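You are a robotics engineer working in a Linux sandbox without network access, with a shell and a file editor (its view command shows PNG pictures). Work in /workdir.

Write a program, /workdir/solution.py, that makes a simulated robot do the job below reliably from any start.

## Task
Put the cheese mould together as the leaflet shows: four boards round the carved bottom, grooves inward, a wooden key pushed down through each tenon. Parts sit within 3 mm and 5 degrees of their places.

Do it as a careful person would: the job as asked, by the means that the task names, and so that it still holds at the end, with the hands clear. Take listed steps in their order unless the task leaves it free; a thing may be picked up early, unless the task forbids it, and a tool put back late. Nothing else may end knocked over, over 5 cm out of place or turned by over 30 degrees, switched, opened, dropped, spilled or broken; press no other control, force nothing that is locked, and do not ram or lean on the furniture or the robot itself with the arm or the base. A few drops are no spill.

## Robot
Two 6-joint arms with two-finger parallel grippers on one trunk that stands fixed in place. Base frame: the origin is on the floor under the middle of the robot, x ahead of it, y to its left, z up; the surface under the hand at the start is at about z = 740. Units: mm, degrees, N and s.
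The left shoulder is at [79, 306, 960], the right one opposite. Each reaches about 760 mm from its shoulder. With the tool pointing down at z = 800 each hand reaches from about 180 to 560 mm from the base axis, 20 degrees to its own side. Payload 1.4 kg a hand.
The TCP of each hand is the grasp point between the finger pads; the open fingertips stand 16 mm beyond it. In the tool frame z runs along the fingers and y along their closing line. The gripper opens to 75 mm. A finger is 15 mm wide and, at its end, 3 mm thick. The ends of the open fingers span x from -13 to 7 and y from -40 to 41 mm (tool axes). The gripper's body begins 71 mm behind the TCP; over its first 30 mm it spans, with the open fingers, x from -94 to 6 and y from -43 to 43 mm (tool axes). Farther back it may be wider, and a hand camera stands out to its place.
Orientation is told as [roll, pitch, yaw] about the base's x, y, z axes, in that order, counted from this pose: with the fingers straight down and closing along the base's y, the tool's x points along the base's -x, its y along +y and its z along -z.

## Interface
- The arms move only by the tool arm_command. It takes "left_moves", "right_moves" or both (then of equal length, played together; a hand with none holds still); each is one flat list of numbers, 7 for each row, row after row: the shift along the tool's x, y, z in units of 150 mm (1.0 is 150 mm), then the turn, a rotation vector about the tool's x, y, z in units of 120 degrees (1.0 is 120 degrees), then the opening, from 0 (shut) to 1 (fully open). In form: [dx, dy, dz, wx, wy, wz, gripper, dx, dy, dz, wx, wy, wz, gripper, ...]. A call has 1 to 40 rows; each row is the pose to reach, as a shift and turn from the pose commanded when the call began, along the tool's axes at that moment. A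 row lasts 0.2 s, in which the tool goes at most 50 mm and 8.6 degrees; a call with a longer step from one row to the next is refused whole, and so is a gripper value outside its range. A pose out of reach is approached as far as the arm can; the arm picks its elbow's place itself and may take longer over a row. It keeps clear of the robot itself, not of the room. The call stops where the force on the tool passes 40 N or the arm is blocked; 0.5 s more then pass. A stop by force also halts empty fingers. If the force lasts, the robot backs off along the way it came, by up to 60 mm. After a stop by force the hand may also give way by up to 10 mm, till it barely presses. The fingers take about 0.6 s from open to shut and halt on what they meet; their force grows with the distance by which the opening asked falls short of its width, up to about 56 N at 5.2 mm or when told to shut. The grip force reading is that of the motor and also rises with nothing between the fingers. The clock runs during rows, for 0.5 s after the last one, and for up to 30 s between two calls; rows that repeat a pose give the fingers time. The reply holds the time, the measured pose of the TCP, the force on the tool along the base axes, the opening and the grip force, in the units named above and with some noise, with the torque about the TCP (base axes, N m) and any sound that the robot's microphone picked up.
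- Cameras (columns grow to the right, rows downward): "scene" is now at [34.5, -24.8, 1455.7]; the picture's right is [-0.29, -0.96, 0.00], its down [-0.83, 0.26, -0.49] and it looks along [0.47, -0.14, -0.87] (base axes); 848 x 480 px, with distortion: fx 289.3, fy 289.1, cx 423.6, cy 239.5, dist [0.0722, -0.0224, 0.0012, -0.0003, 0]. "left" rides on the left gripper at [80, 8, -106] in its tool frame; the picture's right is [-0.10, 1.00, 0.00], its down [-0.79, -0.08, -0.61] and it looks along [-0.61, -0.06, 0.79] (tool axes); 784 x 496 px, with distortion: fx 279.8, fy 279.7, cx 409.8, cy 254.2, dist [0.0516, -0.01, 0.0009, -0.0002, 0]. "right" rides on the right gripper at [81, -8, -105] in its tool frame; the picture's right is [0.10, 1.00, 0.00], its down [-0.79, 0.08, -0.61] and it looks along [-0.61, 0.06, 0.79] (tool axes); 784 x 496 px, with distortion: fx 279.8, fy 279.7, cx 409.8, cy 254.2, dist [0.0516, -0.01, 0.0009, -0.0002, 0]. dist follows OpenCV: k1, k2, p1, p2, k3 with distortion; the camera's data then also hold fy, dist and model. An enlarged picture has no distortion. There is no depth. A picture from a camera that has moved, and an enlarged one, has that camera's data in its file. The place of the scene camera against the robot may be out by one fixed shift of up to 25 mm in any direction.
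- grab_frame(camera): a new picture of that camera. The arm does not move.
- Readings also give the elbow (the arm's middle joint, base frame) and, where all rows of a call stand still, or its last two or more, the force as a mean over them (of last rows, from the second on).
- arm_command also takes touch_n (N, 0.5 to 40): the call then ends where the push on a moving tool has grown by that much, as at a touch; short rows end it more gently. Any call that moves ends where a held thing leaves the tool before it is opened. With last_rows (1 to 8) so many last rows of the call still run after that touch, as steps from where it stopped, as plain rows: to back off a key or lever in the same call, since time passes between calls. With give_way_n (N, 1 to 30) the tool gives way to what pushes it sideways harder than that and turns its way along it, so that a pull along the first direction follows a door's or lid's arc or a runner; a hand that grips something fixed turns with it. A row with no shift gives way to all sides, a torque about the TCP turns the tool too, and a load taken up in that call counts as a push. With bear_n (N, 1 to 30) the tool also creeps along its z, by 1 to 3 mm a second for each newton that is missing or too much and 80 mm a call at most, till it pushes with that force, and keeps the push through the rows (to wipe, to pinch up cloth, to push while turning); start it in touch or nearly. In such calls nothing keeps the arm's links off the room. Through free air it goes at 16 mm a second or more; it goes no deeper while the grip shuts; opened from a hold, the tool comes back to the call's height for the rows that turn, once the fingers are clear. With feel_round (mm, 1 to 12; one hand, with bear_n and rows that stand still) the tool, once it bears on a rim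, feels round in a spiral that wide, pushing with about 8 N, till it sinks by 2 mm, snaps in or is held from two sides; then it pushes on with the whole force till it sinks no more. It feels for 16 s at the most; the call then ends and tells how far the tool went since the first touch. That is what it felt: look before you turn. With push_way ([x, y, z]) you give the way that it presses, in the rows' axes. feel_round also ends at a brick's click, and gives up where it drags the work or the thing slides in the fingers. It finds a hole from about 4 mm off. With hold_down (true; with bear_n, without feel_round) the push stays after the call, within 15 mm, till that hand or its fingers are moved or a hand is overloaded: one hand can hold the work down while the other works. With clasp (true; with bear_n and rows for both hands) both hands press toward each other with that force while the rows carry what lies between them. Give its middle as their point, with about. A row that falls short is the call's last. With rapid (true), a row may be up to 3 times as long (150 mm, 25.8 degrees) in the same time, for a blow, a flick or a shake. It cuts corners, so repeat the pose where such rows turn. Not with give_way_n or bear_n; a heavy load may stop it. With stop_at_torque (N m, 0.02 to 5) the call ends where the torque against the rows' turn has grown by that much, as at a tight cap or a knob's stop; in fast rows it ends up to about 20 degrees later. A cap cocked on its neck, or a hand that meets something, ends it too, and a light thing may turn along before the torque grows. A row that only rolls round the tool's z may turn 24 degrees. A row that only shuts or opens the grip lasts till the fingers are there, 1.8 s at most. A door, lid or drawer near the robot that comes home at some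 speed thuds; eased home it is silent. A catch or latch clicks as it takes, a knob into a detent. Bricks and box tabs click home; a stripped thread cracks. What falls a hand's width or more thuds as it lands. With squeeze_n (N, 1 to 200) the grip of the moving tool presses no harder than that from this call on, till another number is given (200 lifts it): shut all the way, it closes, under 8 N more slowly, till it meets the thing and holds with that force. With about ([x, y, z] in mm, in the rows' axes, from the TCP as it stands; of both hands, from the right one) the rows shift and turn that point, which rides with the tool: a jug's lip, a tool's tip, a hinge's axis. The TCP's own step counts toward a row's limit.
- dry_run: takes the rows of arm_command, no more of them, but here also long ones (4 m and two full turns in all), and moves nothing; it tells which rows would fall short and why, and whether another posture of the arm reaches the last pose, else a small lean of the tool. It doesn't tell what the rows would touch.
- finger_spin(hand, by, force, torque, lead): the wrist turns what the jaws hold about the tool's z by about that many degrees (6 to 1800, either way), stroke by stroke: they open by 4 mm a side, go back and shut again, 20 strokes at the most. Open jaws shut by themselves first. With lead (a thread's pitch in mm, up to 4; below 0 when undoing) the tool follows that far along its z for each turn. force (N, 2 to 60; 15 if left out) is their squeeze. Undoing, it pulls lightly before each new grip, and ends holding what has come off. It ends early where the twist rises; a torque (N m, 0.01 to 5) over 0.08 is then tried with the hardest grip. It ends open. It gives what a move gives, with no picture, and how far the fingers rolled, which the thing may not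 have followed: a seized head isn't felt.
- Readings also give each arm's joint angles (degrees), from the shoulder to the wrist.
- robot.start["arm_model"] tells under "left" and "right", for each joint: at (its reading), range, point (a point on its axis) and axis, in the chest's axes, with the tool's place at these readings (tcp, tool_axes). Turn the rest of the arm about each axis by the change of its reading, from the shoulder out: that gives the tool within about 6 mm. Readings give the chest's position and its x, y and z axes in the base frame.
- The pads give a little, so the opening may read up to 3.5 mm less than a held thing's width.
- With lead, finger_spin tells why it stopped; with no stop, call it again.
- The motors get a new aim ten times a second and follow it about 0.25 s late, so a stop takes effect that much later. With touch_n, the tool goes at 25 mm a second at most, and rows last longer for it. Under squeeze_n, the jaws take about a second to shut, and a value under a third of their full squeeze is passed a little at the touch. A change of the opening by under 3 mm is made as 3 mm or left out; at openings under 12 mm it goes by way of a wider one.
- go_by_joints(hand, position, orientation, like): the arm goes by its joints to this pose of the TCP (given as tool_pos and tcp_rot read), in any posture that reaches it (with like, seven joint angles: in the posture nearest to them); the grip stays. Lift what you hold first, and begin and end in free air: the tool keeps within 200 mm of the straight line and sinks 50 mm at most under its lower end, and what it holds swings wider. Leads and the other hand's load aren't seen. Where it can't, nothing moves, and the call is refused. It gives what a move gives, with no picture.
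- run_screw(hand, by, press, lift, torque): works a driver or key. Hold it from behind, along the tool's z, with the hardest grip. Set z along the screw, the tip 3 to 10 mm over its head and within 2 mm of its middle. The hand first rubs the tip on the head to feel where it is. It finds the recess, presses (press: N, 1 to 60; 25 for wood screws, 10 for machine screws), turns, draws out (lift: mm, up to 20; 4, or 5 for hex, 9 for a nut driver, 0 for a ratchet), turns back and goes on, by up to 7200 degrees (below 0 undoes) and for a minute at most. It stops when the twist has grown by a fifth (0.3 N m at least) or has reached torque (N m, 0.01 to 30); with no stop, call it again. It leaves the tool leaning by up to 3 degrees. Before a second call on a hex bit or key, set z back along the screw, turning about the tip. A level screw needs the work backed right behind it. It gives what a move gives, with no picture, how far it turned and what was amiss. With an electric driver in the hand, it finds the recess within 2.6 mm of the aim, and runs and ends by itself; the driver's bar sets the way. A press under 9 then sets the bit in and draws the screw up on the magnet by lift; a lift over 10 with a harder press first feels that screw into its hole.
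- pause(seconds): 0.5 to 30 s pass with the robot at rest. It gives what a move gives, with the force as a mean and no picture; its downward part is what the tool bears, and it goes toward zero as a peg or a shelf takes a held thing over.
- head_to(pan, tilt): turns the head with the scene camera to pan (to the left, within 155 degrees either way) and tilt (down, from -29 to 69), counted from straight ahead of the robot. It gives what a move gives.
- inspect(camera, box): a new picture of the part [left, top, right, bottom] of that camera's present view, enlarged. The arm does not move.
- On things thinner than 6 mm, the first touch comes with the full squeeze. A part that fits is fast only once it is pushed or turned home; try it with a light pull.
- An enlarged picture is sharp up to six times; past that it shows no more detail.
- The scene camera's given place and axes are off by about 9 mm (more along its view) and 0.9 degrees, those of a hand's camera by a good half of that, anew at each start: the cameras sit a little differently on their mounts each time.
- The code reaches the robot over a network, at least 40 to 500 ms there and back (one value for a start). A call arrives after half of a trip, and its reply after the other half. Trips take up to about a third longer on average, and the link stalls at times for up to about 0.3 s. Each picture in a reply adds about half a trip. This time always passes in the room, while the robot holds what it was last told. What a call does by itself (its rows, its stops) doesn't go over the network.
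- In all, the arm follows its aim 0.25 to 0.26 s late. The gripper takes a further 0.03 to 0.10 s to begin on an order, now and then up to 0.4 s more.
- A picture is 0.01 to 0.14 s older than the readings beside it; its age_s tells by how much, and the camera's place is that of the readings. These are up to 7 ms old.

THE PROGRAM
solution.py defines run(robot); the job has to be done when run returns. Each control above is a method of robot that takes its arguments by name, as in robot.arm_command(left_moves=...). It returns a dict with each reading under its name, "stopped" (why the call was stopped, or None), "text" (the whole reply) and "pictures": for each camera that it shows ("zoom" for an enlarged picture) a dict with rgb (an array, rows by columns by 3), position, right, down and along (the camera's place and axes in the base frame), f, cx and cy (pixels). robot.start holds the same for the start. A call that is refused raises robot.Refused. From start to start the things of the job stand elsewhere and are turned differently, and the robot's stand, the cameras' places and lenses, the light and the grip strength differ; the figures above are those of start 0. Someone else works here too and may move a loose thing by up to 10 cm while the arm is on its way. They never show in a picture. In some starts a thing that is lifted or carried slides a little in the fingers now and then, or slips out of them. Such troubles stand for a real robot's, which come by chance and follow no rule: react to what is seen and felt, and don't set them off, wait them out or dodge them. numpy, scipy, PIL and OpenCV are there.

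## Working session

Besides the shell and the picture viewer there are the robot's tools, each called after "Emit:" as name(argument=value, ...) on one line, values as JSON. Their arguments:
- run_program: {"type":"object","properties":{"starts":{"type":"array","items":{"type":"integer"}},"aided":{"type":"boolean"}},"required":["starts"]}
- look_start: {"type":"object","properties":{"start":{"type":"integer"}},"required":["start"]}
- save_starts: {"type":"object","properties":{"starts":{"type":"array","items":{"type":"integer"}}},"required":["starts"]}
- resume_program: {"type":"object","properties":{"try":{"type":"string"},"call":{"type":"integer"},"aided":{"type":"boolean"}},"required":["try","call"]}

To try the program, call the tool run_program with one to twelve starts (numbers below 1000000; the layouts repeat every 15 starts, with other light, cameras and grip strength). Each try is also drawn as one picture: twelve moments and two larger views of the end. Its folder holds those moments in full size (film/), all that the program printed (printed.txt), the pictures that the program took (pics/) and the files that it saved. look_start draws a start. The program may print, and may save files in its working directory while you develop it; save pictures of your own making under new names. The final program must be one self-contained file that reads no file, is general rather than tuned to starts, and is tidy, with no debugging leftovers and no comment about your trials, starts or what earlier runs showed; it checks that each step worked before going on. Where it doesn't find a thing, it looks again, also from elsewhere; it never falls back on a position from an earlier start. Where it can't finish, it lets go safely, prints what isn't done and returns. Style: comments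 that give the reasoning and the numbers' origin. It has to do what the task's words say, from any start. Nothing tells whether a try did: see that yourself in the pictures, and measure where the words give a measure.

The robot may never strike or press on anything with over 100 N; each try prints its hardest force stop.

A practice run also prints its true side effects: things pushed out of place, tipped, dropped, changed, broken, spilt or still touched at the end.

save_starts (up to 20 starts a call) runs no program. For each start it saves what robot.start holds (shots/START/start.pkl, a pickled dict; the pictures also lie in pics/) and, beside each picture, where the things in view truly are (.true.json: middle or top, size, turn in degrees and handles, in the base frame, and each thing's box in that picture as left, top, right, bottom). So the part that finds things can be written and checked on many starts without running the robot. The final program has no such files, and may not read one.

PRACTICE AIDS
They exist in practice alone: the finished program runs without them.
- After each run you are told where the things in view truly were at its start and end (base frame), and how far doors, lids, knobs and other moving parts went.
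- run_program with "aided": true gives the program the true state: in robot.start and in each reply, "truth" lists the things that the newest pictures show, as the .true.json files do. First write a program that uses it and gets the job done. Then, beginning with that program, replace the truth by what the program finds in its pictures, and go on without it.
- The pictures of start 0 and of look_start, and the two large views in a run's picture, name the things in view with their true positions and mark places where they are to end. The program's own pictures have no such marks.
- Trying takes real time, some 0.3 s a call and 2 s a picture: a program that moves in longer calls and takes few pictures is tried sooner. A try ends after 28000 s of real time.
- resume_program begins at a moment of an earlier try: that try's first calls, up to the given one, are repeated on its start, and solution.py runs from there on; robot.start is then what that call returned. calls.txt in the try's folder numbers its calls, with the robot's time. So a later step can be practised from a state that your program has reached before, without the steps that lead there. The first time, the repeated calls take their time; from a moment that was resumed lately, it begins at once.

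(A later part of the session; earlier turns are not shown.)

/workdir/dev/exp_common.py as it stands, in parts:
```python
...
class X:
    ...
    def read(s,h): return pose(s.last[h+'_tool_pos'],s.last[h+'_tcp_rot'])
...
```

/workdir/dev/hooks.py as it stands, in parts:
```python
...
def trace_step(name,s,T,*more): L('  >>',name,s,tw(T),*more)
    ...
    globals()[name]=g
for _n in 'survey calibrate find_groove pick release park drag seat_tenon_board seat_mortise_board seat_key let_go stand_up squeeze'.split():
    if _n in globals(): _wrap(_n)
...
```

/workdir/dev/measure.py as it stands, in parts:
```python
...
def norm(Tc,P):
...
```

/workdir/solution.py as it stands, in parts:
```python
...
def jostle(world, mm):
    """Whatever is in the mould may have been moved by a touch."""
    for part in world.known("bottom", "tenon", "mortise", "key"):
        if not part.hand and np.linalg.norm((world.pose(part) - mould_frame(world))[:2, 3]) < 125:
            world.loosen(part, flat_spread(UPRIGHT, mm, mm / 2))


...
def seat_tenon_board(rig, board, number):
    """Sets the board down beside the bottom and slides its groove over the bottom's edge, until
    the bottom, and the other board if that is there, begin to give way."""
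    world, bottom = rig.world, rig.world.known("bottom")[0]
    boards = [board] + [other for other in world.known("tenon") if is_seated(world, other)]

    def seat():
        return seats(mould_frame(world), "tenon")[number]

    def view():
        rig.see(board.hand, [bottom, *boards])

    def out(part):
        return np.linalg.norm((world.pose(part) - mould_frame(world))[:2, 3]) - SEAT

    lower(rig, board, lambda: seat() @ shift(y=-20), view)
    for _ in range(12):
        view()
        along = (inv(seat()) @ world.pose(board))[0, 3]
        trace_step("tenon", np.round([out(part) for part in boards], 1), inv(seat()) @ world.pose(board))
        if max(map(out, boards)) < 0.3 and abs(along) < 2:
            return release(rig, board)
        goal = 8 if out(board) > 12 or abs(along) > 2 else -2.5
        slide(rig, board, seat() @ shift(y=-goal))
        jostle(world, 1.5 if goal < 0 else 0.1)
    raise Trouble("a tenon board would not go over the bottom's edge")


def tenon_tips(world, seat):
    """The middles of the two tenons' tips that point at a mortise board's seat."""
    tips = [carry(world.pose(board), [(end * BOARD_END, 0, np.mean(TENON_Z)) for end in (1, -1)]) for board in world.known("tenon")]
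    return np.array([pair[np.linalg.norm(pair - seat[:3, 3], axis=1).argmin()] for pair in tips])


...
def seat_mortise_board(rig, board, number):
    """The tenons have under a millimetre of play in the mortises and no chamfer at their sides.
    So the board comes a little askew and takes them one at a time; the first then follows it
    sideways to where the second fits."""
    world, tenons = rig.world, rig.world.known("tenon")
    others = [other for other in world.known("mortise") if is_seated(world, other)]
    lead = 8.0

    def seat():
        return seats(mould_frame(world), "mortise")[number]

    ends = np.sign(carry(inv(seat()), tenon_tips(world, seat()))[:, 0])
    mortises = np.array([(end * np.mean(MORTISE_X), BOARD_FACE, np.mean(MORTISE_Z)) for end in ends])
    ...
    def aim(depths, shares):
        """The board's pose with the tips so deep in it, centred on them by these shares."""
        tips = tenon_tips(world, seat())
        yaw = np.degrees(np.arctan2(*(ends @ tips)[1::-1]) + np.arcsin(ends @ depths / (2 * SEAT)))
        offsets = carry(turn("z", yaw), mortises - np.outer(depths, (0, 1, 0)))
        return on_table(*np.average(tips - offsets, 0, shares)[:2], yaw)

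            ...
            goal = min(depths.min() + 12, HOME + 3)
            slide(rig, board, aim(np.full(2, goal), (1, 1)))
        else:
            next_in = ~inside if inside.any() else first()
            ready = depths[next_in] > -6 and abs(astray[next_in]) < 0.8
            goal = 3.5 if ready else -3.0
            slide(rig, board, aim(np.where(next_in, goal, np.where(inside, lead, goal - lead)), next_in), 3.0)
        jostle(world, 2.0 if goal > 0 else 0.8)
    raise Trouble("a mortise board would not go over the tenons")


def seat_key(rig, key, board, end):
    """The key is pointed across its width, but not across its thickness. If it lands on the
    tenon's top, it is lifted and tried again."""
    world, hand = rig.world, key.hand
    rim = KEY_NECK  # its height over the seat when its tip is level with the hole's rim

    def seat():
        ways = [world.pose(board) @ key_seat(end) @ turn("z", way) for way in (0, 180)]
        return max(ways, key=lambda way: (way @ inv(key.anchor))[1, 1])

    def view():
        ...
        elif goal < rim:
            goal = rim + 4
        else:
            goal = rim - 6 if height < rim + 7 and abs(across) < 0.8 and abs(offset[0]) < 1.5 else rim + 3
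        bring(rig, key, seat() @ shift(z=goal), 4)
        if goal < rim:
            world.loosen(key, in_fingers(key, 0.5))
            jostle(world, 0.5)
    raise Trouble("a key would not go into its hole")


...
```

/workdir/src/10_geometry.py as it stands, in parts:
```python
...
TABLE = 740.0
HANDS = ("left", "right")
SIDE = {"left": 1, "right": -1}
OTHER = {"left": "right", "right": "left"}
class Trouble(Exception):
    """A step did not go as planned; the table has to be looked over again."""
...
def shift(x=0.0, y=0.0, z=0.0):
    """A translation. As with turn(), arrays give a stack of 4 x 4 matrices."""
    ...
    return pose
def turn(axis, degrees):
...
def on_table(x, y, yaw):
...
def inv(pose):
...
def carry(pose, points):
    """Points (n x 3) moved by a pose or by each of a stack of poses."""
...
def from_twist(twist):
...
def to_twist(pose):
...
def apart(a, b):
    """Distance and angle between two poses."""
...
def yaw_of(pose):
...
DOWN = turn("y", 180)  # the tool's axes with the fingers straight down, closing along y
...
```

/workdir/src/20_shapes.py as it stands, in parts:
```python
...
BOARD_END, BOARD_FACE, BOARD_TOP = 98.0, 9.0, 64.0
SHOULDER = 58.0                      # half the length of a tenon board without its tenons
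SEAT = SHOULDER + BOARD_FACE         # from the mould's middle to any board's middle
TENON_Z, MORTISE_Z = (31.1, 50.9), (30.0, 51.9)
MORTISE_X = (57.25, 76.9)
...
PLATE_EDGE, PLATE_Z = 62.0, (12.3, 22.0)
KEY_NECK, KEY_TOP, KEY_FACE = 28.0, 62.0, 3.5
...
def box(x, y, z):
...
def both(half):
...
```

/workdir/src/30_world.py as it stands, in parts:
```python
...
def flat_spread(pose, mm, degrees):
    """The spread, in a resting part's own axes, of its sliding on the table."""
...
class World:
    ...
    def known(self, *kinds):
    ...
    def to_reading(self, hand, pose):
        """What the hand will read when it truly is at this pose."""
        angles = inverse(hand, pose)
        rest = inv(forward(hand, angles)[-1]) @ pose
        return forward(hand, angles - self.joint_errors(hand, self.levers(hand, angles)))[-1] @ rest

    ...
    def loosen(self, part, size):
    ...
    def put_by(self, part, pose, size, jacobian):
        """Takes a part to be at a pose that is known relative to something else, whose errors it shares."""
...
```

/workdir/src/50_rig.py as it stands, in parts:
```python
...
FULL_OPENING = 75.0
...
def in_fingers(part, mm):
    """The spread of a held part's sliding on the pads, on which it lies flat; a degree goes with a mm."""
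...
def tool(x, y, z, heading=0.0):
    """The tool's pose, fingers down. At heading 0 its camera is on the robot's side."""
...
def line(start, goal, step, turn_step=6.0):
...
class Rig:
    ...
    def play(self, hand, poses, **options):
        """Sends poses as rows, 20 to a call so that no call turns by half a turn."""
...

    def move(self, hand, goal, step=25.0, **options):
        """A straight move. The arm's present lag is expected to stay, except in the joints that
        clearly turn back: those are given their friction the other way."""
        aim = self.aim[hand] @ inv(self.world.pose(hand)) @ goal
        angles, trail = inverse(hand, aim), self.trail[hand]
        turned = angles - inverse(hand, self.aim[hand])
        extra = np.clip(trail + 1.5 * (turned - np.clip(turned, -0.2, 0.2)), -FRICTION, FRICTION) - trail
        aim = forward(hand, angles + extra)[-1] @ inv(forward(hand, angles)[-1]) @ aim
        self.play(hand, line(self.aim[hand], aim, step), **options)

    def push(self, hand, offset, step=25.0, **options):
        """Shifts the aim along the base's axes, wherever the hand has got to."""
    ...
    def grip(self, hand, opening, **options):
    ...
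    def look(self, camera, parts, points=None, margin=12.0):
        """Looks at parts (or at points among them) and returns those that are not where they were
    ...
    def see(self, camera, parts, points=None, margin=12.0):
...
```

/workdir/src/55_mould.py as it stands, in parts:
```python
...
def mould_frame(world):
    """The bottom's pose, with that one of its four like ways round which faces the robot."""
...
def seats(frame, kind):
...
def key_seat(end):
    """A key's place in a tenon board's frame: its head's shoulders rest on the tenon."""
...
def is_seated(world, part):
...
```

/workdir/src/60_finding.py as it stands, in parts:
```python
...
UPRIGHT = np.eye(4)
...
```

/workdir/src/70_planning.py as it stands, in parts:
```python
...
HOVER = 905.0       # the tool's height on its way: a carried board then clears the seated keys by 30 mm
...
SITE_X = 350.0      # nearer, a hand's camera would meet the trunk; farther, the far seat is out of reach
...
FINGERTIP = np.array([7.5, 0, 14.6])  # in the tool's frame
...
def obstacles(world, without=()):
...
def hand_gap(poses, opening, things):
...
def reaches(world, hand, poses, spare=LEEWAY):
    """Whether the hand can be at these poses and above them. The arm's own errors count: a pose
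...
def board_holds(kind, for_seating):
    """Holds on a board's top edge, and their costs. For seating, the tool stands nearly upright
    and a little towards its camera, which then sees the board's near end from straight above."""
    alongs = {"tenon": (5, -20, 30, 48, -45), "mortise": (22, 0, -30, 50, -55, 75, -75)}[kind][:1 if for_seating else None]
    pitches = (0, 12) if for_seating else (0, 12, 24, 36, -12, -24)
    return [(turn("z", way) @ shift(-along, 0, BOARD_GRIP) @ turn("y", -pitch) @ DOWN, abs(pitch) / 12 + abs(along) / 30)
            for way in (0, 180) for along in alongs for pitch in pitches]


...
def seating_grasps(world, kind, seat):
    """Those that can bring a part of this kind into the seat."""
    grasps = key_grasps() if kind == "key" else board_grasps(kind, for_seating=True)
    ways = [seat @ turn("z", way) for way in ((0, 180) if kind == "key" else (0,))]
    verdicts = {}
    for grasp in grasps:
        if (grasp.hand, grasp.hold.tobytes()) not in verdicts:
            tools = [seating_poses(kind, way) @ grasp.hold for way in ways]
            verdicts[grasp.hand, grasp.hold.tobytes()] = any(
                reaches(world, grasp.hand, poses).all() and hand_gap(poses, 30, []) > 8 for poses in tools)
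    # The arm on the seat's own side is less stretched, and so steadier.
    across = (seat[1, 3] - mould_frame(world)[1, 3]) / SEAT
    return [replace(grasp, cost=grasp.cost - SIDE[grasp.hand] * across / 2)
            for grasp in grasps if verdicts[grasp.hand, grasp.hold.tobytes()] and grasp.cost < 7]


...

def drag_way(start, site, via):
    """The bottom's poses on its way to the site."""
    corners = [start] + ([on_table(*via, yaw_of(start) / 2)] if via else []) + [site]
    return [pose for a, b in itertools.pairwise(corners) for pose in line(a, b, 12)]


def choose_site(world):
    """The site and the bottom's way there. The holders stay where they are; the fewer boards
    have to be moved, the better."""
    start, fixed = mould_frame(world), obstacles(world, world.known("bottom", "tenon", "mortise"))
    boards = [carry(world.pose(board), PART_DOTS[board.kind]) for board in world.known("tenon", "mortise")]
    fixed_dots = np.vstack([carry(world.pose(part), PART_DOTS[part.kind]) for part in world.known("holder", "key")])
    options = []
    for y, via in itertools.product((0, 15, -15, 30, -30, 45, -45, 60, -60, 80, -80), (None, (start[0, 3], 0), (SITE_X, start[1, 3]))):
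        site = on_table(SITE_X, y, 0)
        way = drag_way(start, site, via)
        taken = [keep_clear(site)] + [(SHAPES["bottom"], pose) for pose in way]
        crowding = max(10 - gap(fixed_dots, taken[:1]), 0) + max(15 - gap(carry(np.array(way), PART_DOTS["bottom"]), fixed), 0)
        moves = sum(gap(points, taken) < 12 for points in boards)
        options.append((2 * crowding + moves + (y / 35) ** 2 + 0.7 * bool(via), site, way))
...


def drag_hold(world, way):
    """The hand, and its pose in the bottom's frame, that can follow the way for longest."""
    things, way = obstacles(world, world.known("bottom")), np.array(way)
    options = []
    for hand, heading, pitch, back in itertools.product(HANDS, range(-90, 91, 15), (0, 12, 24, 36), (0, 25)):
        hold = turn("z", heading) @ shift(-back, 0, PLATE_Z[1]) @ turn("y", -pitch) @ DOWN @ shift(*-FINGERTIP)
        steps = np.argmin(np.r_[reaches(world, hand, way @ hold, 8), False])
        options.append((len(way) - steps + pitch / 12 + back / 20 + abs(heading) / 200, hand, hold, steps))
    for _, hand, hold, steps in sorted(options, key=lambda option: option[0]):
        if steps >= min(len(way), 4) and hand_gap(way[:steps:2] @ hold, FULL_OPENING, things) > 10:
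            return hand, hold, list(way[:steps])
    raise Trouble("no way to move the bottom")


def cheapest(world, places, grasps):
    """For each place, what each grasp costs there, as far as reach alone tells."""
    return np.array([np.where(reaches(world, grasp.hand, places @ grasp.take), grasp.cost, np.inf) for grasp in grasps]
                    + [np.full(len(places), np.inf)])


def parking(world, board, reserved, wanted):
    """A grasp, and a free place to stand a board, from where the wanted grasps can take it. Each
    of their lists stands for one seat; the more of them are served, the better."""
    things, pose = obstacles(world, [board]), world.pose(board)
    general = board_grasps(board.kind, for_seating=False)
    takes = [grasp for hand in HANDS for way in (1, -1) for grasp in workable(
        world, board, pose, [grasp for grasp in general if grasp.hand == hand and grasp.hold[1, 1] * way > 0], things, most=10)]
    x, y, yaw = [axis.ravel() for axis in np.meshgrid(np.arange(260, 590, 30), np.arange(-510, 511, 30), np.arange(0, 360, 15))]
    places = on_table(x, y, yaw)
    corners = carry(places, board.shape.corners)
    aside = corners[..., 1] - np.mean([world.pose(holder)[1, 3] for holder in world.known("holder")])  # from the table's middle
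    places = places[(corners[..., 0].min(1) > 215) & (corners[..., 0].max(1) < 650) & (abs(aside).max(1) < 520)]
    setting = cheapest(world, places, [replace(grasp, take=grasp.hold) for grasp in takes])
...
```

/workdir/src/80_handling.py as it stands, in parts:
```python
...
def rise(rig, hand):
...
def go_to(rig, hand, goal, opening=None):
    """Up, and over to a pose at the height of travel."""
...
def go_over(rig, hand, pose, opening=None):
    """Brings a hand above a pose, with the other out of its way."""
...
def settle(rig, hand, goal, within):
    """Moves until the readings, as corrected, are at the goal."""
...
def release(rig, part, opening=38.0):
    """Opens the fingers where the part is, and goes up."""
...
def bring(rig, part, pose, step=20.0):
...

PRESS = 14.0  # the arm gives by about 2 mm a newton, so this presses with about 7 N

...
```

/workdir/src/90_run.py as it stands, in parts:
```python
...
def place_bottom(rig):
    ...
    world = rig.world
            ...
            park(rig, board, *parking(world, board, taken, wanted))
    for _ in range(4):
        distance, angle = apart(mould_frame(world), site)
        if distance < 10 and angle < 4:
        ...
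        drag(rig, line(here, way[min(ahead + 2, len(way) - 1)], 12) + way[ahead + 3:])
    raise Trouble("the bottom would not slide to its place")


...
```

```bash
cd /workdir; python3 - <<'EOF'
p='src/30_world.py'; s=open(p).read()
s=s.replace('''        """What the hand will read when it truly is at this pose."""
        angles''','''        """What the hand will read when it truly is at this pose."""
        pose = pose @ inv(from_twist(self.state[self.slots[hand, "play"]]))
        angles''')
open(p,'w').write(s)

p='src/50_rig.py'; s=open(p).read()
s=s.replace('''        aim = self.aim[hand] @ inv(self.world.pose(hand)) @ goal
''','''        aim = self.world.to_reading(hand, goal) @ self.lag(hand)
''')
s=s.replace('''    def move(self''','''    def lag(self, hand):
        return inv(self.world.read[hand]) @ self.aim[hand]

    def move(self''')
open(p,'w').write(s)

p='src/70_planning.py'; s=open(p).read()
s=s.replace('''{"tenon": (5, -20, 30, 48, -45), "mortise": (22, 0, -30, 50, -55, 75, -75)}''','''{"tenon": (5, -20, 30, 48, -45), "mortise": (26, 0, -30, 50, -55, 75, -75)}''')
s=s.replace('''    # The arm on the seat's own side is less stretched, and so steadier.
    across = (seat[1, 3] - mould_frame(world)[1, 3]) / SEAT
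    return [replace(grasp, cost=grasp.cost - SIDE[grasp.hand] * across / 2)
            for grasp in grasps if verdicts[grasp.hand, grasp.hold.tobytes()] and grasp.cost < 7]
''','''    return [grasp for grasp in grasps if verdicts[grasp.hand, grasp.hold.tobytes()] and grasp.cost < 7]
''')
s=s.replace('''    ways = [seat @ turn("z", way) for way in ((0, 180) if kind == "key" else (0,))]
''','''    if kind == "mortise":  # it takes the hand on its own side, as the other has to watch from across the mould
        grasps = [grasp for grasp in grasps if SIDE[grasp.hand] * seat[1, 1] < 0]
    ways = [seat @ turn("z", way) for way in ((0, 180) if kind == "key" else (0,))]
''')
old=s[s.index('def drag_way'):s.index('def choose_site')]
s=s.replace(old,'''def drag_way(start, *stops):
    """The bottom's poses on its way by these points; it keeps its turn."""
    corners = [start] + [on_table(*stop, yaw_of(start)) for stop in stops]
    return [pose for a, b in itertools.pairwise(corners) for pose in line(a, b, 12)]


''')
s=s.replace('''    for y, via in itertools.product((0, 15, -15, 30, -30, 45, -45, 60, -60, 80, -80), (None, (start[0, 3], 0), (SITE_X, start[1, 3]))):
        site = on_table(SITE_X, y, 0)
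        way = drag_way(start, site, via)
''','''    for y, via in itertools.product((0, 15, -15, 30, -30, 45, -45, 60, -60, 80, -80), ([], [(start[0, 3], 0)], [(SITE_X, start[1, 3])])):
        site, way = on_table(SITE_X, y, 0), drag_way(start, *via, (SITE_X, y))
''')
old=s[s.index('def drag_hold'):s.index('def cheapest')]
s=s.replace(old,'''def drag_hold(world, way):
    """The hand that can follow the bottom's way for longest, and its poses, pressing on the middle."""
    things, options = obstacles(world, world.known("bottom")), []
    for hand, heading, pitch in itertools.product(HANDS, range(-90, 91, 15), (0, 12, 24, 36)):
        poses = shift(*np.array(way)[:, :2, 3].T, TABLE + PLATE_Z[1]) @ turn("z", heading) @ turn("y", -pitch) @ DOWN @ shift(*-FINGERTIP)
        steps = np.argmin(np.r_[reaches(world, hand, poses, 8), False])
        options.append((len(way) - steps + pitch / 12 + abs(heading) / 200, hand, poses[:steps]))
    for _, hand, poses in sorted(options, key=lambda option: option[0]):
        if len(poses) >= min(len(way), 4) and hand_gap(poses[::2], 0, things) > 10:
            return hand, poses
    raise Trouble("no way to move the bottom")


def spin_hold(world, site):
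    """A hand and its poses that turn the bottom towards the site's turn. Pushed from the side near
    one corner, it turns about the opposite corner of its foot; that edge is chosen which also takes
    it nearest to the site."""
    frame, things, options = mould_frame(world), obstacles(world, world.known("bottom")), []
    angle = np.clip(-yaw_of(frame), -25, 25)
    for edge, hand, heading in itertools.product((0, 90, 180, 270), HANDS, (0, 180)):
        pivot = frame @ turn("z", edge) @ shift(-45 * np.sign(angle), 45)
        motion = pivot @ turn("z", np.linspace(0, angle, 8)) @ inv(pivot)
        touch = frame @ turn("z", edge) @ shift(48 * np.sign(angle), -PLATE_EDGE - 3, 24)
        poses = np.vstack([[touch @ shift(y=-14)], motion @ touch]) @ turn("z", heading) @ DOWN
        if reaches(world, hand, poses, 8).all() and hand_gap(poses, 0, things) > 8:
            options.append((apart(motion[-1] @ frame, site)[0] + 20 * np.ptp([poses[0, 1, 1], 1]), hand, poses))
    if not options:
        raise Trouble("no way to turn the bottom")
    return min(options, key=lambda option: option[0])[1:]


''')
open(p,'w').write(s)

p='src/80_handling.py'; s=open(p).read()
old=s[s.index('PRESS = 14.0'):]
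s=s.replace(old,'''PRESS = 12.0  # the arm gives by about 2.5 mm a newton, so this presses with about 5 N


def drag(rig, way):
    """The bottom is too wide to grip. The shut fingers press on its middle and slide it along."""
    world, bottom = rig.world, rig.world.known("bottom")[0]
    hand, poses = drag_hold(world, [world.pose(bottom), *way])
    go_over(rig, hand, poses[0], 0)
    rig.see(hand, [bottom], margin=30)
    settle(rig, hand, shift(z=12) @ poses[0], 4)
    rig.see(hand, [bottom])
    rig.move(hand, shift(z=-PRESS) @ poses[0], step=6)
    # The hand trails its aim by 2 cm, so the end is aimed at more than once.
    for stretch in [poses[first:first + 6] for first in range(1, len(poses), 6)] + [poses[-1:]] * 3:
        before, lag = world.pose(hand), rig.lag(hand)
        if len(stretch) == 1 and np.linalg.norm((before - stretch[0])[:2, 3]) < 6:
            break
        level = shift(z=before[2, 3] - poses[0, 2, 3])
        rig.play(hand, [world.to_reading(hand, pose) @ lag for pose in line(before, level @ stretch[0], 12) + list(level @ stretch[1:])])
        moved = carry(world.pose(hand), [FINGERTIP]) - carry(before, [FINGERTIP])
        world.put_by(bottom, shift(*moved[0, :2]) @ world.pose(bottom), flat_spread(UPRIGHT, 6, 6), world.hand(hand)[1])
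        rig.see(hand, [bottom], margin=50)
    # The lag is taken back first, or the fingertips would skid as they lift.
    rig.play(hand, line(rig.aim[hand], shift(z=4) @ world.read[hand], 6))
    rig.push(hand, (0, 0, 50))
    world.loosen(bottom, flat_spread(UPRIGHT, 2, 2))
    rig.see(hand, [bottom], margin=25)


def spin(rig, site):
    world, bottom = rig.world, rig.world.known("bottom")[0]
    hand, poses = spin_hold(world, site)
    go_over(rig, hand, poses[0], 0)
    rig.see(hand, [bottom], margin=30)
    settle(rig, hand, shift(z=25) @ poses[0], 4)
    rig.see(hand, [bottom], margin=30)
    settle(rig, hand, poses[0], 3)
    lag = rig.lag(hand)
    rig.play(hand, [world.to_reading(hand, pose) @ lag for pose in line(poses[0], poses[1], 7) + list(poses[2:])])
    world.put_by(bottom, poses[-1] @ inv(poses[1]) @ world.pose(bottom), flat_spread(UPRIGHT, 6, 6), world.hand(hand)[1])
    rig.move(hand, poses[-1] @ inv(poses[1]) @ poses[0])
    rise(rig, hand)
    rig.see(hand, [bottom], margin=60)
''')
open(p,'w').write(s)

p='src/90_run.py'; s=open(p).read()
old=s[s.index('    for _ in range(4):\n        distance'):s.index('    raise Trouble("the bottom would')]
s=s.replace(old,'''    for _ in range(9):
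        here = mould_frame(world)
        distance, angle = apart(here, site)
        if distance > (40 if angle > 4 else 15):
            ahead = np.argmin([apart(here, pose)[0] for pose in way])
            drag(rig, drag_way(here, way[min(ahead + 2, len(way) - 1)][:2, 3]) + way[ahead + 3:])
        elif angle > 4:
            spin(rig, site)
        else:
            return
''')
open(p,'w').write(s)
p='dev/hooks.py'; s=open(p).read()
s=s.replace("park drag","park drag spin")
open(p,'w').write(s)
EOF
cat > src/85_seating.py <<'EOF'


# ---------------------------------------------------------------- seating the parts
# A move ends nearly as far off, by chance, as the joints have play. So each joint is tried, looked
# at, and tried again; a miss only nudges the loose parts along by a few millimetres.

HOME = BOARD_END - SHOULDER  # how deep a tenon is in its mortise when the shoulder is met


class Feed:
    """Moves a held part, always with the same last few millimetres. The joints' friction is then
    the same each time, and the lag that it causes is learnt from move to move."""

    def __init__(self, rig, part, back):
        self.rig, self.part, self.back = rig, part, shift(*back)
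        self.lag, self.gains = rig.lag(part.hand), itertools.chain((1, 0.7, 0.5), itertools.repeat(0.35))

    def to(self, pose, then_down=0.0):
        rig, hand = self.rig, self.part.hand
        goal = rig.world.to_reading(hand, pose @ inv(self.part.anchor))
        aim = goal @ self.lag
        poses = line(rig.aim[hand], self.back @ aim, 6, 2) + line(self.back @ aim, aim, 2)
        if then_down:
            return rig.play(hand, poses + line(aim, shift(z=-then_down) @ aim, 2))
        rig.play(hand, poses)
        self.lag = self.lag @ from_twist(to_twist(inv(rig.world.read[hand]) @ goal) * next(self.gains))


def jostle(world, mm):
    """Whatever is in the mould may have been moved by a touch."""
    for part in world.known("bottom", "tenon", "mortise", "key"):
        if not part.hand and np.linalg.norm((world.pose(part) - mould_frame(world))[:2, 3]) < 125:
            world.loosen(part, flat_spread(UPRIGHT, mm, mm / 2))


def lower(rig, board, pose, view):
    """Brings a board down to the table at a pose that is worked out anew after each look."""
    for height in (40, 10, 1.5):
        view()
        bring(rig, board, shift(z=height) @ pose(), 20 if height > 5 else 4)


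def seat_tenon_board(rig, board, number):
    """Sets the board down beside the bottom and slides its groove over the bottom's edge, until
    the bottom, and the other board if that is there, begin to give way."""
    world, bottom = rig.world, rig.world.known("bottom")[0]
    boards = [board] + [other for other in world.known("tenon") if is_seated(world, other)]

    def seat(out=0.0):
        return seats(mould_frame(world), "tenon")[number] @ shift(y=-out)

    def view():
        rig.see(board.hand, [bottom, *boards])

    def out(part):
        return np.linalg.norm((world.pose(part) - mould_frame(world))[:2, 3]) - SEAT

    go_over(rig, board.hand, seat(24) @ inv(board.anchor))
    lower(rig, board, lambda: seat(24), view)
    feed = Feed(rig, board, -7 * seat()[:3, 1])
    for attempt, goal in enumerate([15, 7] + [-2.5] * 6):
        view()
        along = (inv(seat()) @ world.pose(board))[0, 3]
        trace_step("tenon", np.round([out(part) for part in boards], 1), inv(seat()) @ world.pose(board))
        if max(map(out, boards)) < 0.4 and abs(along) < 2:
            return release(rig, board)
        feed.to(shift(z=-0.2 * attempt) @ seat(goal))  # a board that is too high would push the bottom away
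        jostle(world, 1.5 if goal < 0 else 0.1)
    raise Trouble("a tenon board would not go over the bottom's edge")


def tenon_tips(world, seat):
    """The middles of the two tenons' tips that point at a mortise board's seat."""
    tips = [carry(world.pose(board), [(end * BOARD_END, 0, np.mean(TENON_Z)) for end in (1, -1)]) for board in world.known("tenon")]
    return np.array([pair[np.linalg.norm(pair - seat[:3, 3], axis=1).argmin()] for pair in tips])


def tenon_depths(world, pose):
    """How deep the two tenons are in a mortise board at this pose."""
    return BOARD_FACE - carry(inv(pose), tenon_tips(world, pose))[:, 1]


def seat_mortise_board(rig, board, number):
    """The tenons have under a millimetre of play in the mortises and no chamfer at their sides.
    So the board comes a little askew and takes them one at a time; the first then follows it
    sideways to where the second fits. The fingers hide one tenon from the hand's own camera, so the
    other hand watches from across the mould."""
    world, hand, tenons = rig.world, board.hand, rig.world.known("tenon")
    boards = [board] + [other for other in world.known("mortise") if is_seated(world, other)]
    lead = 8.0

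    def seat():
        return seats(mould_frame(world), "mortise")[number]

    ends = np.sign(carry(inv(seat()), tenon_tips(world, seat()))[:, 0])
    mortises = np.array([(end * np.mean(MORTISE_X), BOARD_FACE, np.mean(MORTISE_Z)) for end in ends])

    def aim(depths, shares):
        """The board's pose with the tips so deep in it, centred on them by these shares."""
        tips = tenon_tips(world, seat())
        yaw = np.degrees(np.arctan2(*(ends @ tips)[1::-1]) + np.arcsin(ends @ depths / (2 * SEAT)))
        offsets = carry(turn("z", yaw), mortises - np.outer(depths, (0, 1, 0)))
        return shift(z=-0.2) @ on_table(*np.average(tips - offsets, 0, shares)[:2], yaw)

    def view():
        points = np.vstack([carry(world.pose(board), board.shape.corners), carry(seat(), box(both(80), (40,), (50,)))])
        for camera in (OTHER[hand], hand):
            rig.see(camera, [board, *tenons], points, 15)

    first = np.arange(2) == np.argmax(tenon_depths(world, seat()))
    go_over(rig, hand, aim(-22 - lead * ~first, first) @ inv(board.anchor))
    go_to(rig, OTHER[hand], tool(*(seat() @ (0, 200, 0, 1))[:2], HOVER, yaw_of(seat()) - 90), FULL_OPENING)
    lower(rig, board, lambda: aim(-22 - lead * ~first, first), view)
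    feed, goals = Feed(rig, board, -7 * seat()[:3, 1]), itertools.chain((-14, -7, -2.5), itertools.repeat(2.7))
    for _ in range(30):
        view()
        depths = tenon_depths(world, world.pose(board))
        trace_step("mortise", depths.round(1), inv(seat()) @ world.pose(board),
                   (carry(inv(world.pose(board)), tenon_tips(world, seat()))[:, 0] - mortises[:, 0]).round(1),
                   [tenon_depths(world, world.pose(o)).round(1) for o in boards[1:]])
        inside, goal = depths > 1.2, next(goals)
        if min(tenon_depths(world, world.pose(part)).min() for part in boards) > HOME - 0.7:
            return release(rig, board)
        if depths.min() > HOME - 3:
            rig.push(hand, 3 * seat()[:3, 1], 2)
        elif inside.all():
            feed.to(aim(np.full(2, min(depths.min() + 13, HOME + 1)), (1, 1)))
        elif inside.any():
            feed.to(aim(goal + lead * inside, ~inside))
        else:
            # Misses push a tenon back; then the other one goes first.
            first = np.arange(2) == np.argmax(tenon_depths(world, seat()) + 5 * first)
            feed.to(aim(goal - lead * ~first, first))
        jostle(world, 2.0 if goal > 0 else 0.2)
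    raise Trouble("a mortise board would not go over the tenons")


def seat_key(rig, key, board, end):
    """The key is pointed across its width, but not across its thickness. If it lands on the
    tenon's top, it is lifted and tried again."""
    world, hand = rig.world, key.hand
    rim = KEY_NECK  # its height over the seat when its tip is level with the hole's rim

    def seat(height=0.0):
        ways = [world.pose(board) @ key_seat(end) @ turn("z", way) for way in (0, 180)]
        return max(ways, key=lambda way: (way @ inv(key.anchor))[1, 1]) @ shift(z=height)

    def view():
        rig.see(hand, [key, board], np.vstack([carry(seat(rim), [(0, 0, 0)]), carry(world.pose(key), [(0, 0, 0), (0, 0, 45)])]), 35)

    go_over(rig, hand, seat() @ inv(key.anchor))
    for height in (rim + 45, rim + 26):
        view()
        bring(rig, key, seat(height))
    # It comes down slantwise along the mortise board, so that the arm's swing is kept moving too.
    feed, goals = Feed(rig, key, seat()[:3, :3] @ (4, 0, 7)), iter((rim + 17, rim + 9, rim + 3))
    for _ in range(18):
        view()
        height = (inv(seat()) @ world.pose(key))[2, 3]
        trace_step("key", 0, inv(seat()) @ world.pose(key))
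        if height < 1.2:
            return release(rig, key, 20)
        if height < rim - 2:
            bring(rig, key, seat(max(height - 14, -3)), 4)
        elif height < rim + 1:
            rig.push(hand, (0, 0, 10), 4)
            feed.to(seat(rim + 3))
        elif goal := next(goals, None):
            feed.to(seat(goal))
        else:
            feed.to(seat(rim + 2), then_down=7)
        if (inv(seat()) @ world.pose(key))[2, 3] < rim + 2:
            world.loosen(key, in_fingers(key, 0.5))
            jostle(world, 0.5)
    raise Trouble("a key would not go into its hole")
EOF
python3 tools/build.py dev/hooks.py; python3 dev/t_plan.py 0 1 2 3 4 5 6 7 8 9 10 11 12 13 14 2>&1 | cut -c1-420
```

```text
1768 lines
0 t1 y-45 n18; T1 r(c0.2 p0 l0 o38); PARK0[26] l(c6.4 p36 l11 o57)>560,-60,120; T0 r(c2.6 p0 l14 o57); M1 l(c0.9 p0 l0 o38); PARK0[22] r(c5.4 p0 l21 o66)>530,-270,90; M0 r(c0.9 p0 l0 o38); K0.0; K0.0; K0.0; K0.0
1 t2 y0 n13; clear t l(c0.2 p0 l0 o38)>320,300; T1 l(c0.2 p0 l0 o38); T0 r(c1.2 p12 l0 o38); PARK0[22] l(c3.0 p36 l0 o38)>530,0,-75; M0 r(c3.3 p0 l14 o57); PARK1[22] l(c9.7 p0 l28 o75)>530,180,-90; M1 l(c0.9 p0 l0 o38); K0.0; K1.0; K0.0; K1.0
2 t2 y0 n12; clear m l(c0.0 p0 l0 o38)>320,210; T1 r(c2.6 p0 l14 o57); PARK0[24] l(c5.2 p36 l6 o48)>290,-300,-75; T0 r(c1.2 p12 l0 o38); M1 l(c0.9 p0 l0 o38); M0 r(c0.9 p0 l0 o38); K0.0; K1.0; K0.0; K1.0
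3 t2 y0 n15; clear m l(c2.0 p24 l0 o38)>350,210; T1 r(c0.2 p0 l0 o38); PARK0[24] r(c2.6 p0 l14 o57)>530,-240,-90; T0 r(c1.2 p12 l0 o38); M1 l(c0.9 p0 l0 o38); PARK0[22] r(c2.0 p24 l0 o38)>440,-420,-120; M0 r(c0.9 p0 l0 o38); K0.0; K2.0; K0.0; K5.5
4 t1 y0 n13; clear t l(c1.6 p0 l7 o48)>410,300; T0 l(c1.2 p12 l0 o38); T1 r(c3.6 p12 l14 o57); M1 l(c2.5 p12 l7 o48); M0 r(c0.9 p0 l0 o38); K0.0; K1.0; K0.0; K1.0
5 t3 y0 n11; clear t l(c0.2 p0 l0 o38)>350,300; clear m l(c0.0 p0 l0 o38)>260,300; T1 l(c0.2 p0 l0 o38); PARK0[24] l(c3.0 p24 l0 o38)>380,300,75; T0 l(c1.2 p12 l0 o38); M1 l(c0.9 p0 l0 o38); PARK0[22] r(c9.7 p0 l28 o75)>530,-180,90; M0 r(c1.5 p0 l7 o48); K0.0; K0.0; K0.0; K0.0
6 t3 y0 n19; clear m l(c1.6 p12 l7 o48)>320,270; clear m r(c1.6 p12 l7 o48)>320,-210; T1 l(c1.2 p12 l0 o38); T0 r(c6.6 p12 l21 o66); M1 l(c0.9 p0 l0 o38); M0 r(c0.9 p0 l0 o38); K0.0; K0.0; K0.0; K0.0
7 t1 y15 n2; clear m l(c0.0 p0 l0 o38)>320,270; T0 l(c3.6 p12 l14 o57); T1 r(c1.8 p12 l7 o48); M1 l(c0.9 p0 l0 o38); PARK0[22] r(c4.4 p24 l13 o57)>560,-390,60; M0 r(c1.5 p0 l7 o48); K0.0; K0.0; K0.0; K0.0
8 t1 y0 n18; T1 l(c5.6 p0 l21 o66); PARK0[24] r(c2.8 p24 l6 o48)>380,-300,90; T0 r(c1.2 p12 l0 o38); M0 r(c0.9 p0 l0 o38); PARK1[22] l(c0.0 p0 l0 o38)>410,300,90; M1 l(c0.9 p0 l0 o38); K0.0; K1.0; K0.0; K1.0
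9 t2 y-30 n12; T1 r(c0.2 p0 l0 o38); PARK0[12] r(c4.6 p36 l0 o38)>380,-300,-30; T0 r(c1.2 p12 l0 o38); PARK0[22] l(c1.0 p12 l0 o38)>320,180,-15; M0 r(c3.3 p0 l14 o57); PARK1[22] r(c13.5 p36 l22 o75)>320,270,60; M1 l(c0.9 p0 l0 o38); K0.0; K1.0; K0.0; K1.0
10 t1 y0 n6; PARK0[24] l(c2.2 p24 l0 o38)>530,180,150; T0 l(c1.2 p12 l0 o38); PARK1[52] l(c3.8 p36 l6 o48)>530,120,-90; T1 l(c0.8 p0 l7 o48); M1 l(c0.9 p0 l0 o38); PARK0[22] r(c0.0 p0 l0 o38)>410,-300,-90; M0 r(c0.9 p0 l0 o38); K0.0; K1.0; K0.0; K1.0
11 t1 y45 n9; clear t l(c0.8 p0 l7 o48)>380,360; T0 l(c1.8 p12 l7 o48); T1 l(c0.2 p0 l0 o38); M0 r(c7.7 p12 l14 o48); PARK1[22] l(c2.0 p24 l0 o38)>350,480,-75; M1 l(c0.9 p0 l0 o38); K0.0; K0.0; K0.0; K0.0
12 t2 y0 n25; clear m r(c0.0 p0 l0 o38)>260,-300; T1 l(c1.2 p12 l0 o38); T0 r(c1.2 p12 l0 o38); M1 l(c0.9 p0 l0 o38); M0 r(c0.9 p0 l0 o38); K0.0; K1.0; K0.0; K1.0
13 t1 y45 n16; clear t l(c0.2 p0 l0 o38)>290,360; T1 l(c0.2 p0 l0 o38); T0 l(c0.2 p0 l0 o38); M1 l(c0.9 p0 l0 o38); M0 r(c6.9 p0 l21 o66); K0.0; K0.0; K0.0; K0.0
14 t4 y0 n27; clear t l(c0.2 p0 l0 o38)>320,300; clear t r(c0.2 p0 l0 o38)>380,-300; clear m r(c2.0 p24 l0 o38)>260,-300; T0 l(c1.2 p12 l0 o38); T1 r(c0.2 p0 l0 o38); M0 r(c0.9 p0 l0 o38); PARK1[22] l(c0.0 p0 l0 o38)>350,450,-90; M1 l(c0.9 p0 l0 o38); K0.0; K0.0; K0.0; K0.0
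```

Emit:
run_program(starts=[34,43,22,17], aided=true)

```text
start 34: the program ran to its end; ended at 261 s after 263 calls; force stops 0; side effects: mould mortise1 is still touched; picture: runs/017_start34/film.png
truly, at the start (base frame, mm): carved mould bottom middle [479.0, -79.0, 751.0], turned -67.0 degrees; tenon board middle [518.0, 94.0, 772.0], turned 28.0 degrees; mortise board middle [581.0, 298.0, 772.0], turned 143.0 degrees; tenon board middle [560.0, -222.0, 772.0], turned -163.0 degrees; mortise board middle [464.0, -342.0, 772.0], turned -4.0 degrees; wooden key middle [502.0, 195.0, 773.0], turned -90.0 degrees; wooden key middle [562.0, 195.0, 773.0], turned -90.0 degrees; wooden key middle [502.0, -395.0, 773.0], turned -90.0 degrees
truly, at the end (base frame, mm): carved mould bottom middle [367.0, 32.0, 751.0], turned -86.0 degrees; tenon board middle [435.0, 38.0, 772.0], turned 94.0 degrees; mortise board middle [581.0, 298.0, 772.0], turned 143.0 degrees; tenon board middle [300.0, 29.0, 772.0], turned -86.0 degrees; mortise board middle [373.0, -34.0, 772.0], turned 4.0 degrees; wooden key middle [502.0, 195.0, 773.0], turned -90.0 degrees; wooden key middle [562.0, 195.0, 773.0], turned -90.0 degrees
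TROUBLE the right arm stopped: out of reach in seat_mortise_board pic 129
real 486 s, 129 pictures

start 43: the program ran to its end; ended at 163 s after 138 calls; force stops 0; side effects: none; picture: runs/017_start43/film.png
truly, at the start (base frame, mm): carved mould bottom middle [521.0, 104.0, 751.0], turned -52.0 degrees; tenon board middle [496.0, 368.0, 772.0], turned 7.0 degrees; mortise board middle [380.0, 566.0, 772.0], turned -144.0 degrees; tenon board middle [305.0, 56.0, 772.0], turned 177.0 degrees; mortise board middle [595.0, -102.0, 772.0], turned 117.0 degrees; wooden key middle [452.0, 445.0, 773.0], turned -90.0 degrees; wooden key middle [512.0, 445.0, 773.0], turned -90.0 degrees; wooden key middle [452.0, -145.0, 773.0], turned -90.0 degrees; wooden key middle [512.0, -145.0, 773.0], turned -90.0 degrees
truly, at the end (base frame, mm): carved mould bottom middle [356.0, 52.0, 751.0], turned -88.0 degrees; tenon board middle [494.0, 367.0, 772.0], turned 7.0 degrees; mortise board middle [380.0, 566.0, 772.0], turned -144.0 degrees; tenon board middle [423.0, 55.0, 772.0], turned 92.0 degrees; mortise board middle [595.0, -102.0, 772.0], turned 117.0 degrees; wooden key middle [452.0, 445.0, 773.0], turned -90.0 degrees; wooden key middle [512.0, 445.0, 773.0], turned -90.0 degrees; wooden key middle [452.0, -145.0, 773.0], turned -90.0 degrees; wooden key middle [512.0, -145.0, 773.0], turned -90.0 degrees; milk can middle [840.0, 580.0, 871.0], turned 110.0 degrees; leaflet middle [801.0, 78.0, 873.0], turned -83.0 degrees
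TROUBLE a tenon is not where it was in pick pic 62
real 247 s, 62 pictures

start 22: the program ran to its end; ended at 63 s after 54 calls; force stops 0; side effects: none; picture: runs/017_start22/film.png
truly, at the start (base frame, mm): carved mould bottom middle [355.0, -2.0, 751.0], turned -45.0 degrees; tenon board middle [565.0, 137.0, 772.0], turned 110.0 degrees; mortise board middle [323.0, 199.0, 772.0], turned 49.0 degrees; tenon board middle [519.0, -90.0, 772.0], turned -123.0 degrees; mortise board middle [644.0, -300.0, 772.0], turned -70.0 degrees; wooden key middle [452.0, 295.0, 773.0], turned -90.0 degrees; wooden key middle [512.0, 295.0, 773.0], turned -90.0 degrees; wooden key middle [452.0, -295.0, 773.0], turned -90.0 degrees; wooden key middle [512.0, -295.0, 773.0], turned -90.0 degrees
truly, at the end (base frame, mm): carved mould bottom middle [355.0, -2.0, 751.0], turned -45.0 degrees; tenon board middle [565.0, 137.0, 772.0], turned 110.0 degrees; mortise board middle [280.0, 325.0, 772.0], turned 74.0 degrees; tenon board middle [519.0, -90.0, 772.0], turned -123.0 degrees; mortise board middle [644.0, -300.0, 772.0], turned -70.0 degrees; wooden key middle [452.0, 295.0, 773.0], turned -90.0 degrees; wooden key middle [512.0, 295.0, 773.0], turned -90.0 degrees; wooden key middle [452.0, -295.0, 773.0], turned -90.0 degrees; wooden key middle [512.0, -295.0, 773.0], turned -90.0 degrees
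TROUBLE a mortise is not where it was in release pic 30
real 105 s, 30 pictures

start 17: the program ran to its end; ended at 359 s after 321 calls; force stops 0; side effects: mould mortise1 is still touched; picture: runs/017_start17/film.png
truly, at the start (base frame, mm): carved mould bottom middle [444.0, -95.0, 751.0], turned 167.0 degrees; tenon board middle [604.0, -27.0, 772.0], turned -57.0 degrees; mortise board middle [424.0, 125.0, 772.0], turned -156.0 degrees; tenon board middle [610.0, -410.0, 772.0], turned 54.0 degrees; mortise board middle [496.0, -236.0, 772.0], turned 8.0 degrees; wooden key middle [502.0, 295.0, 773.0], turned -90.0 degrees; wooden key middle [562.0, 295.0, 773.0], turned -90.0 degrees; wooden key middle [502.0, -295.0, 773.0], turned -90.0 degrees; wooden key middle [562.0, -295.0, 773.0], turned -90.0 degrees
truly, at the end (base frame, mm): carved mould bottom middle [368.0, -5.0, 751.0], turned 176.0 degrees; tenon board middle [435.0, -8.0, 772.0], turned 86.0 degrees; mortise board middle [373.0, 63.0, 772.0], turned 176.0 degrees; tenon board middle [301.0, 1.0, 772.0], turned -94.0 degrees; mortise board middle [363.0, -71.0, 772.0], turned -4.0 degrees; wooden key middle [502.0, 295.0, 773.0], turned -90.0 degrees; wooden key middle [562.0, 295.0, 773.0], turned -90.0 degrees; wooden key middle [502.0, -295.0, 773.0], turned -90.0 degrees; wooden key middle [562.0, -295.0, 773.0], turned -90.0 degrees
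TROUBLE the right arm stopped: out of reach in seat_mortise_board pic 154
real 621 s, 154 pictures
```

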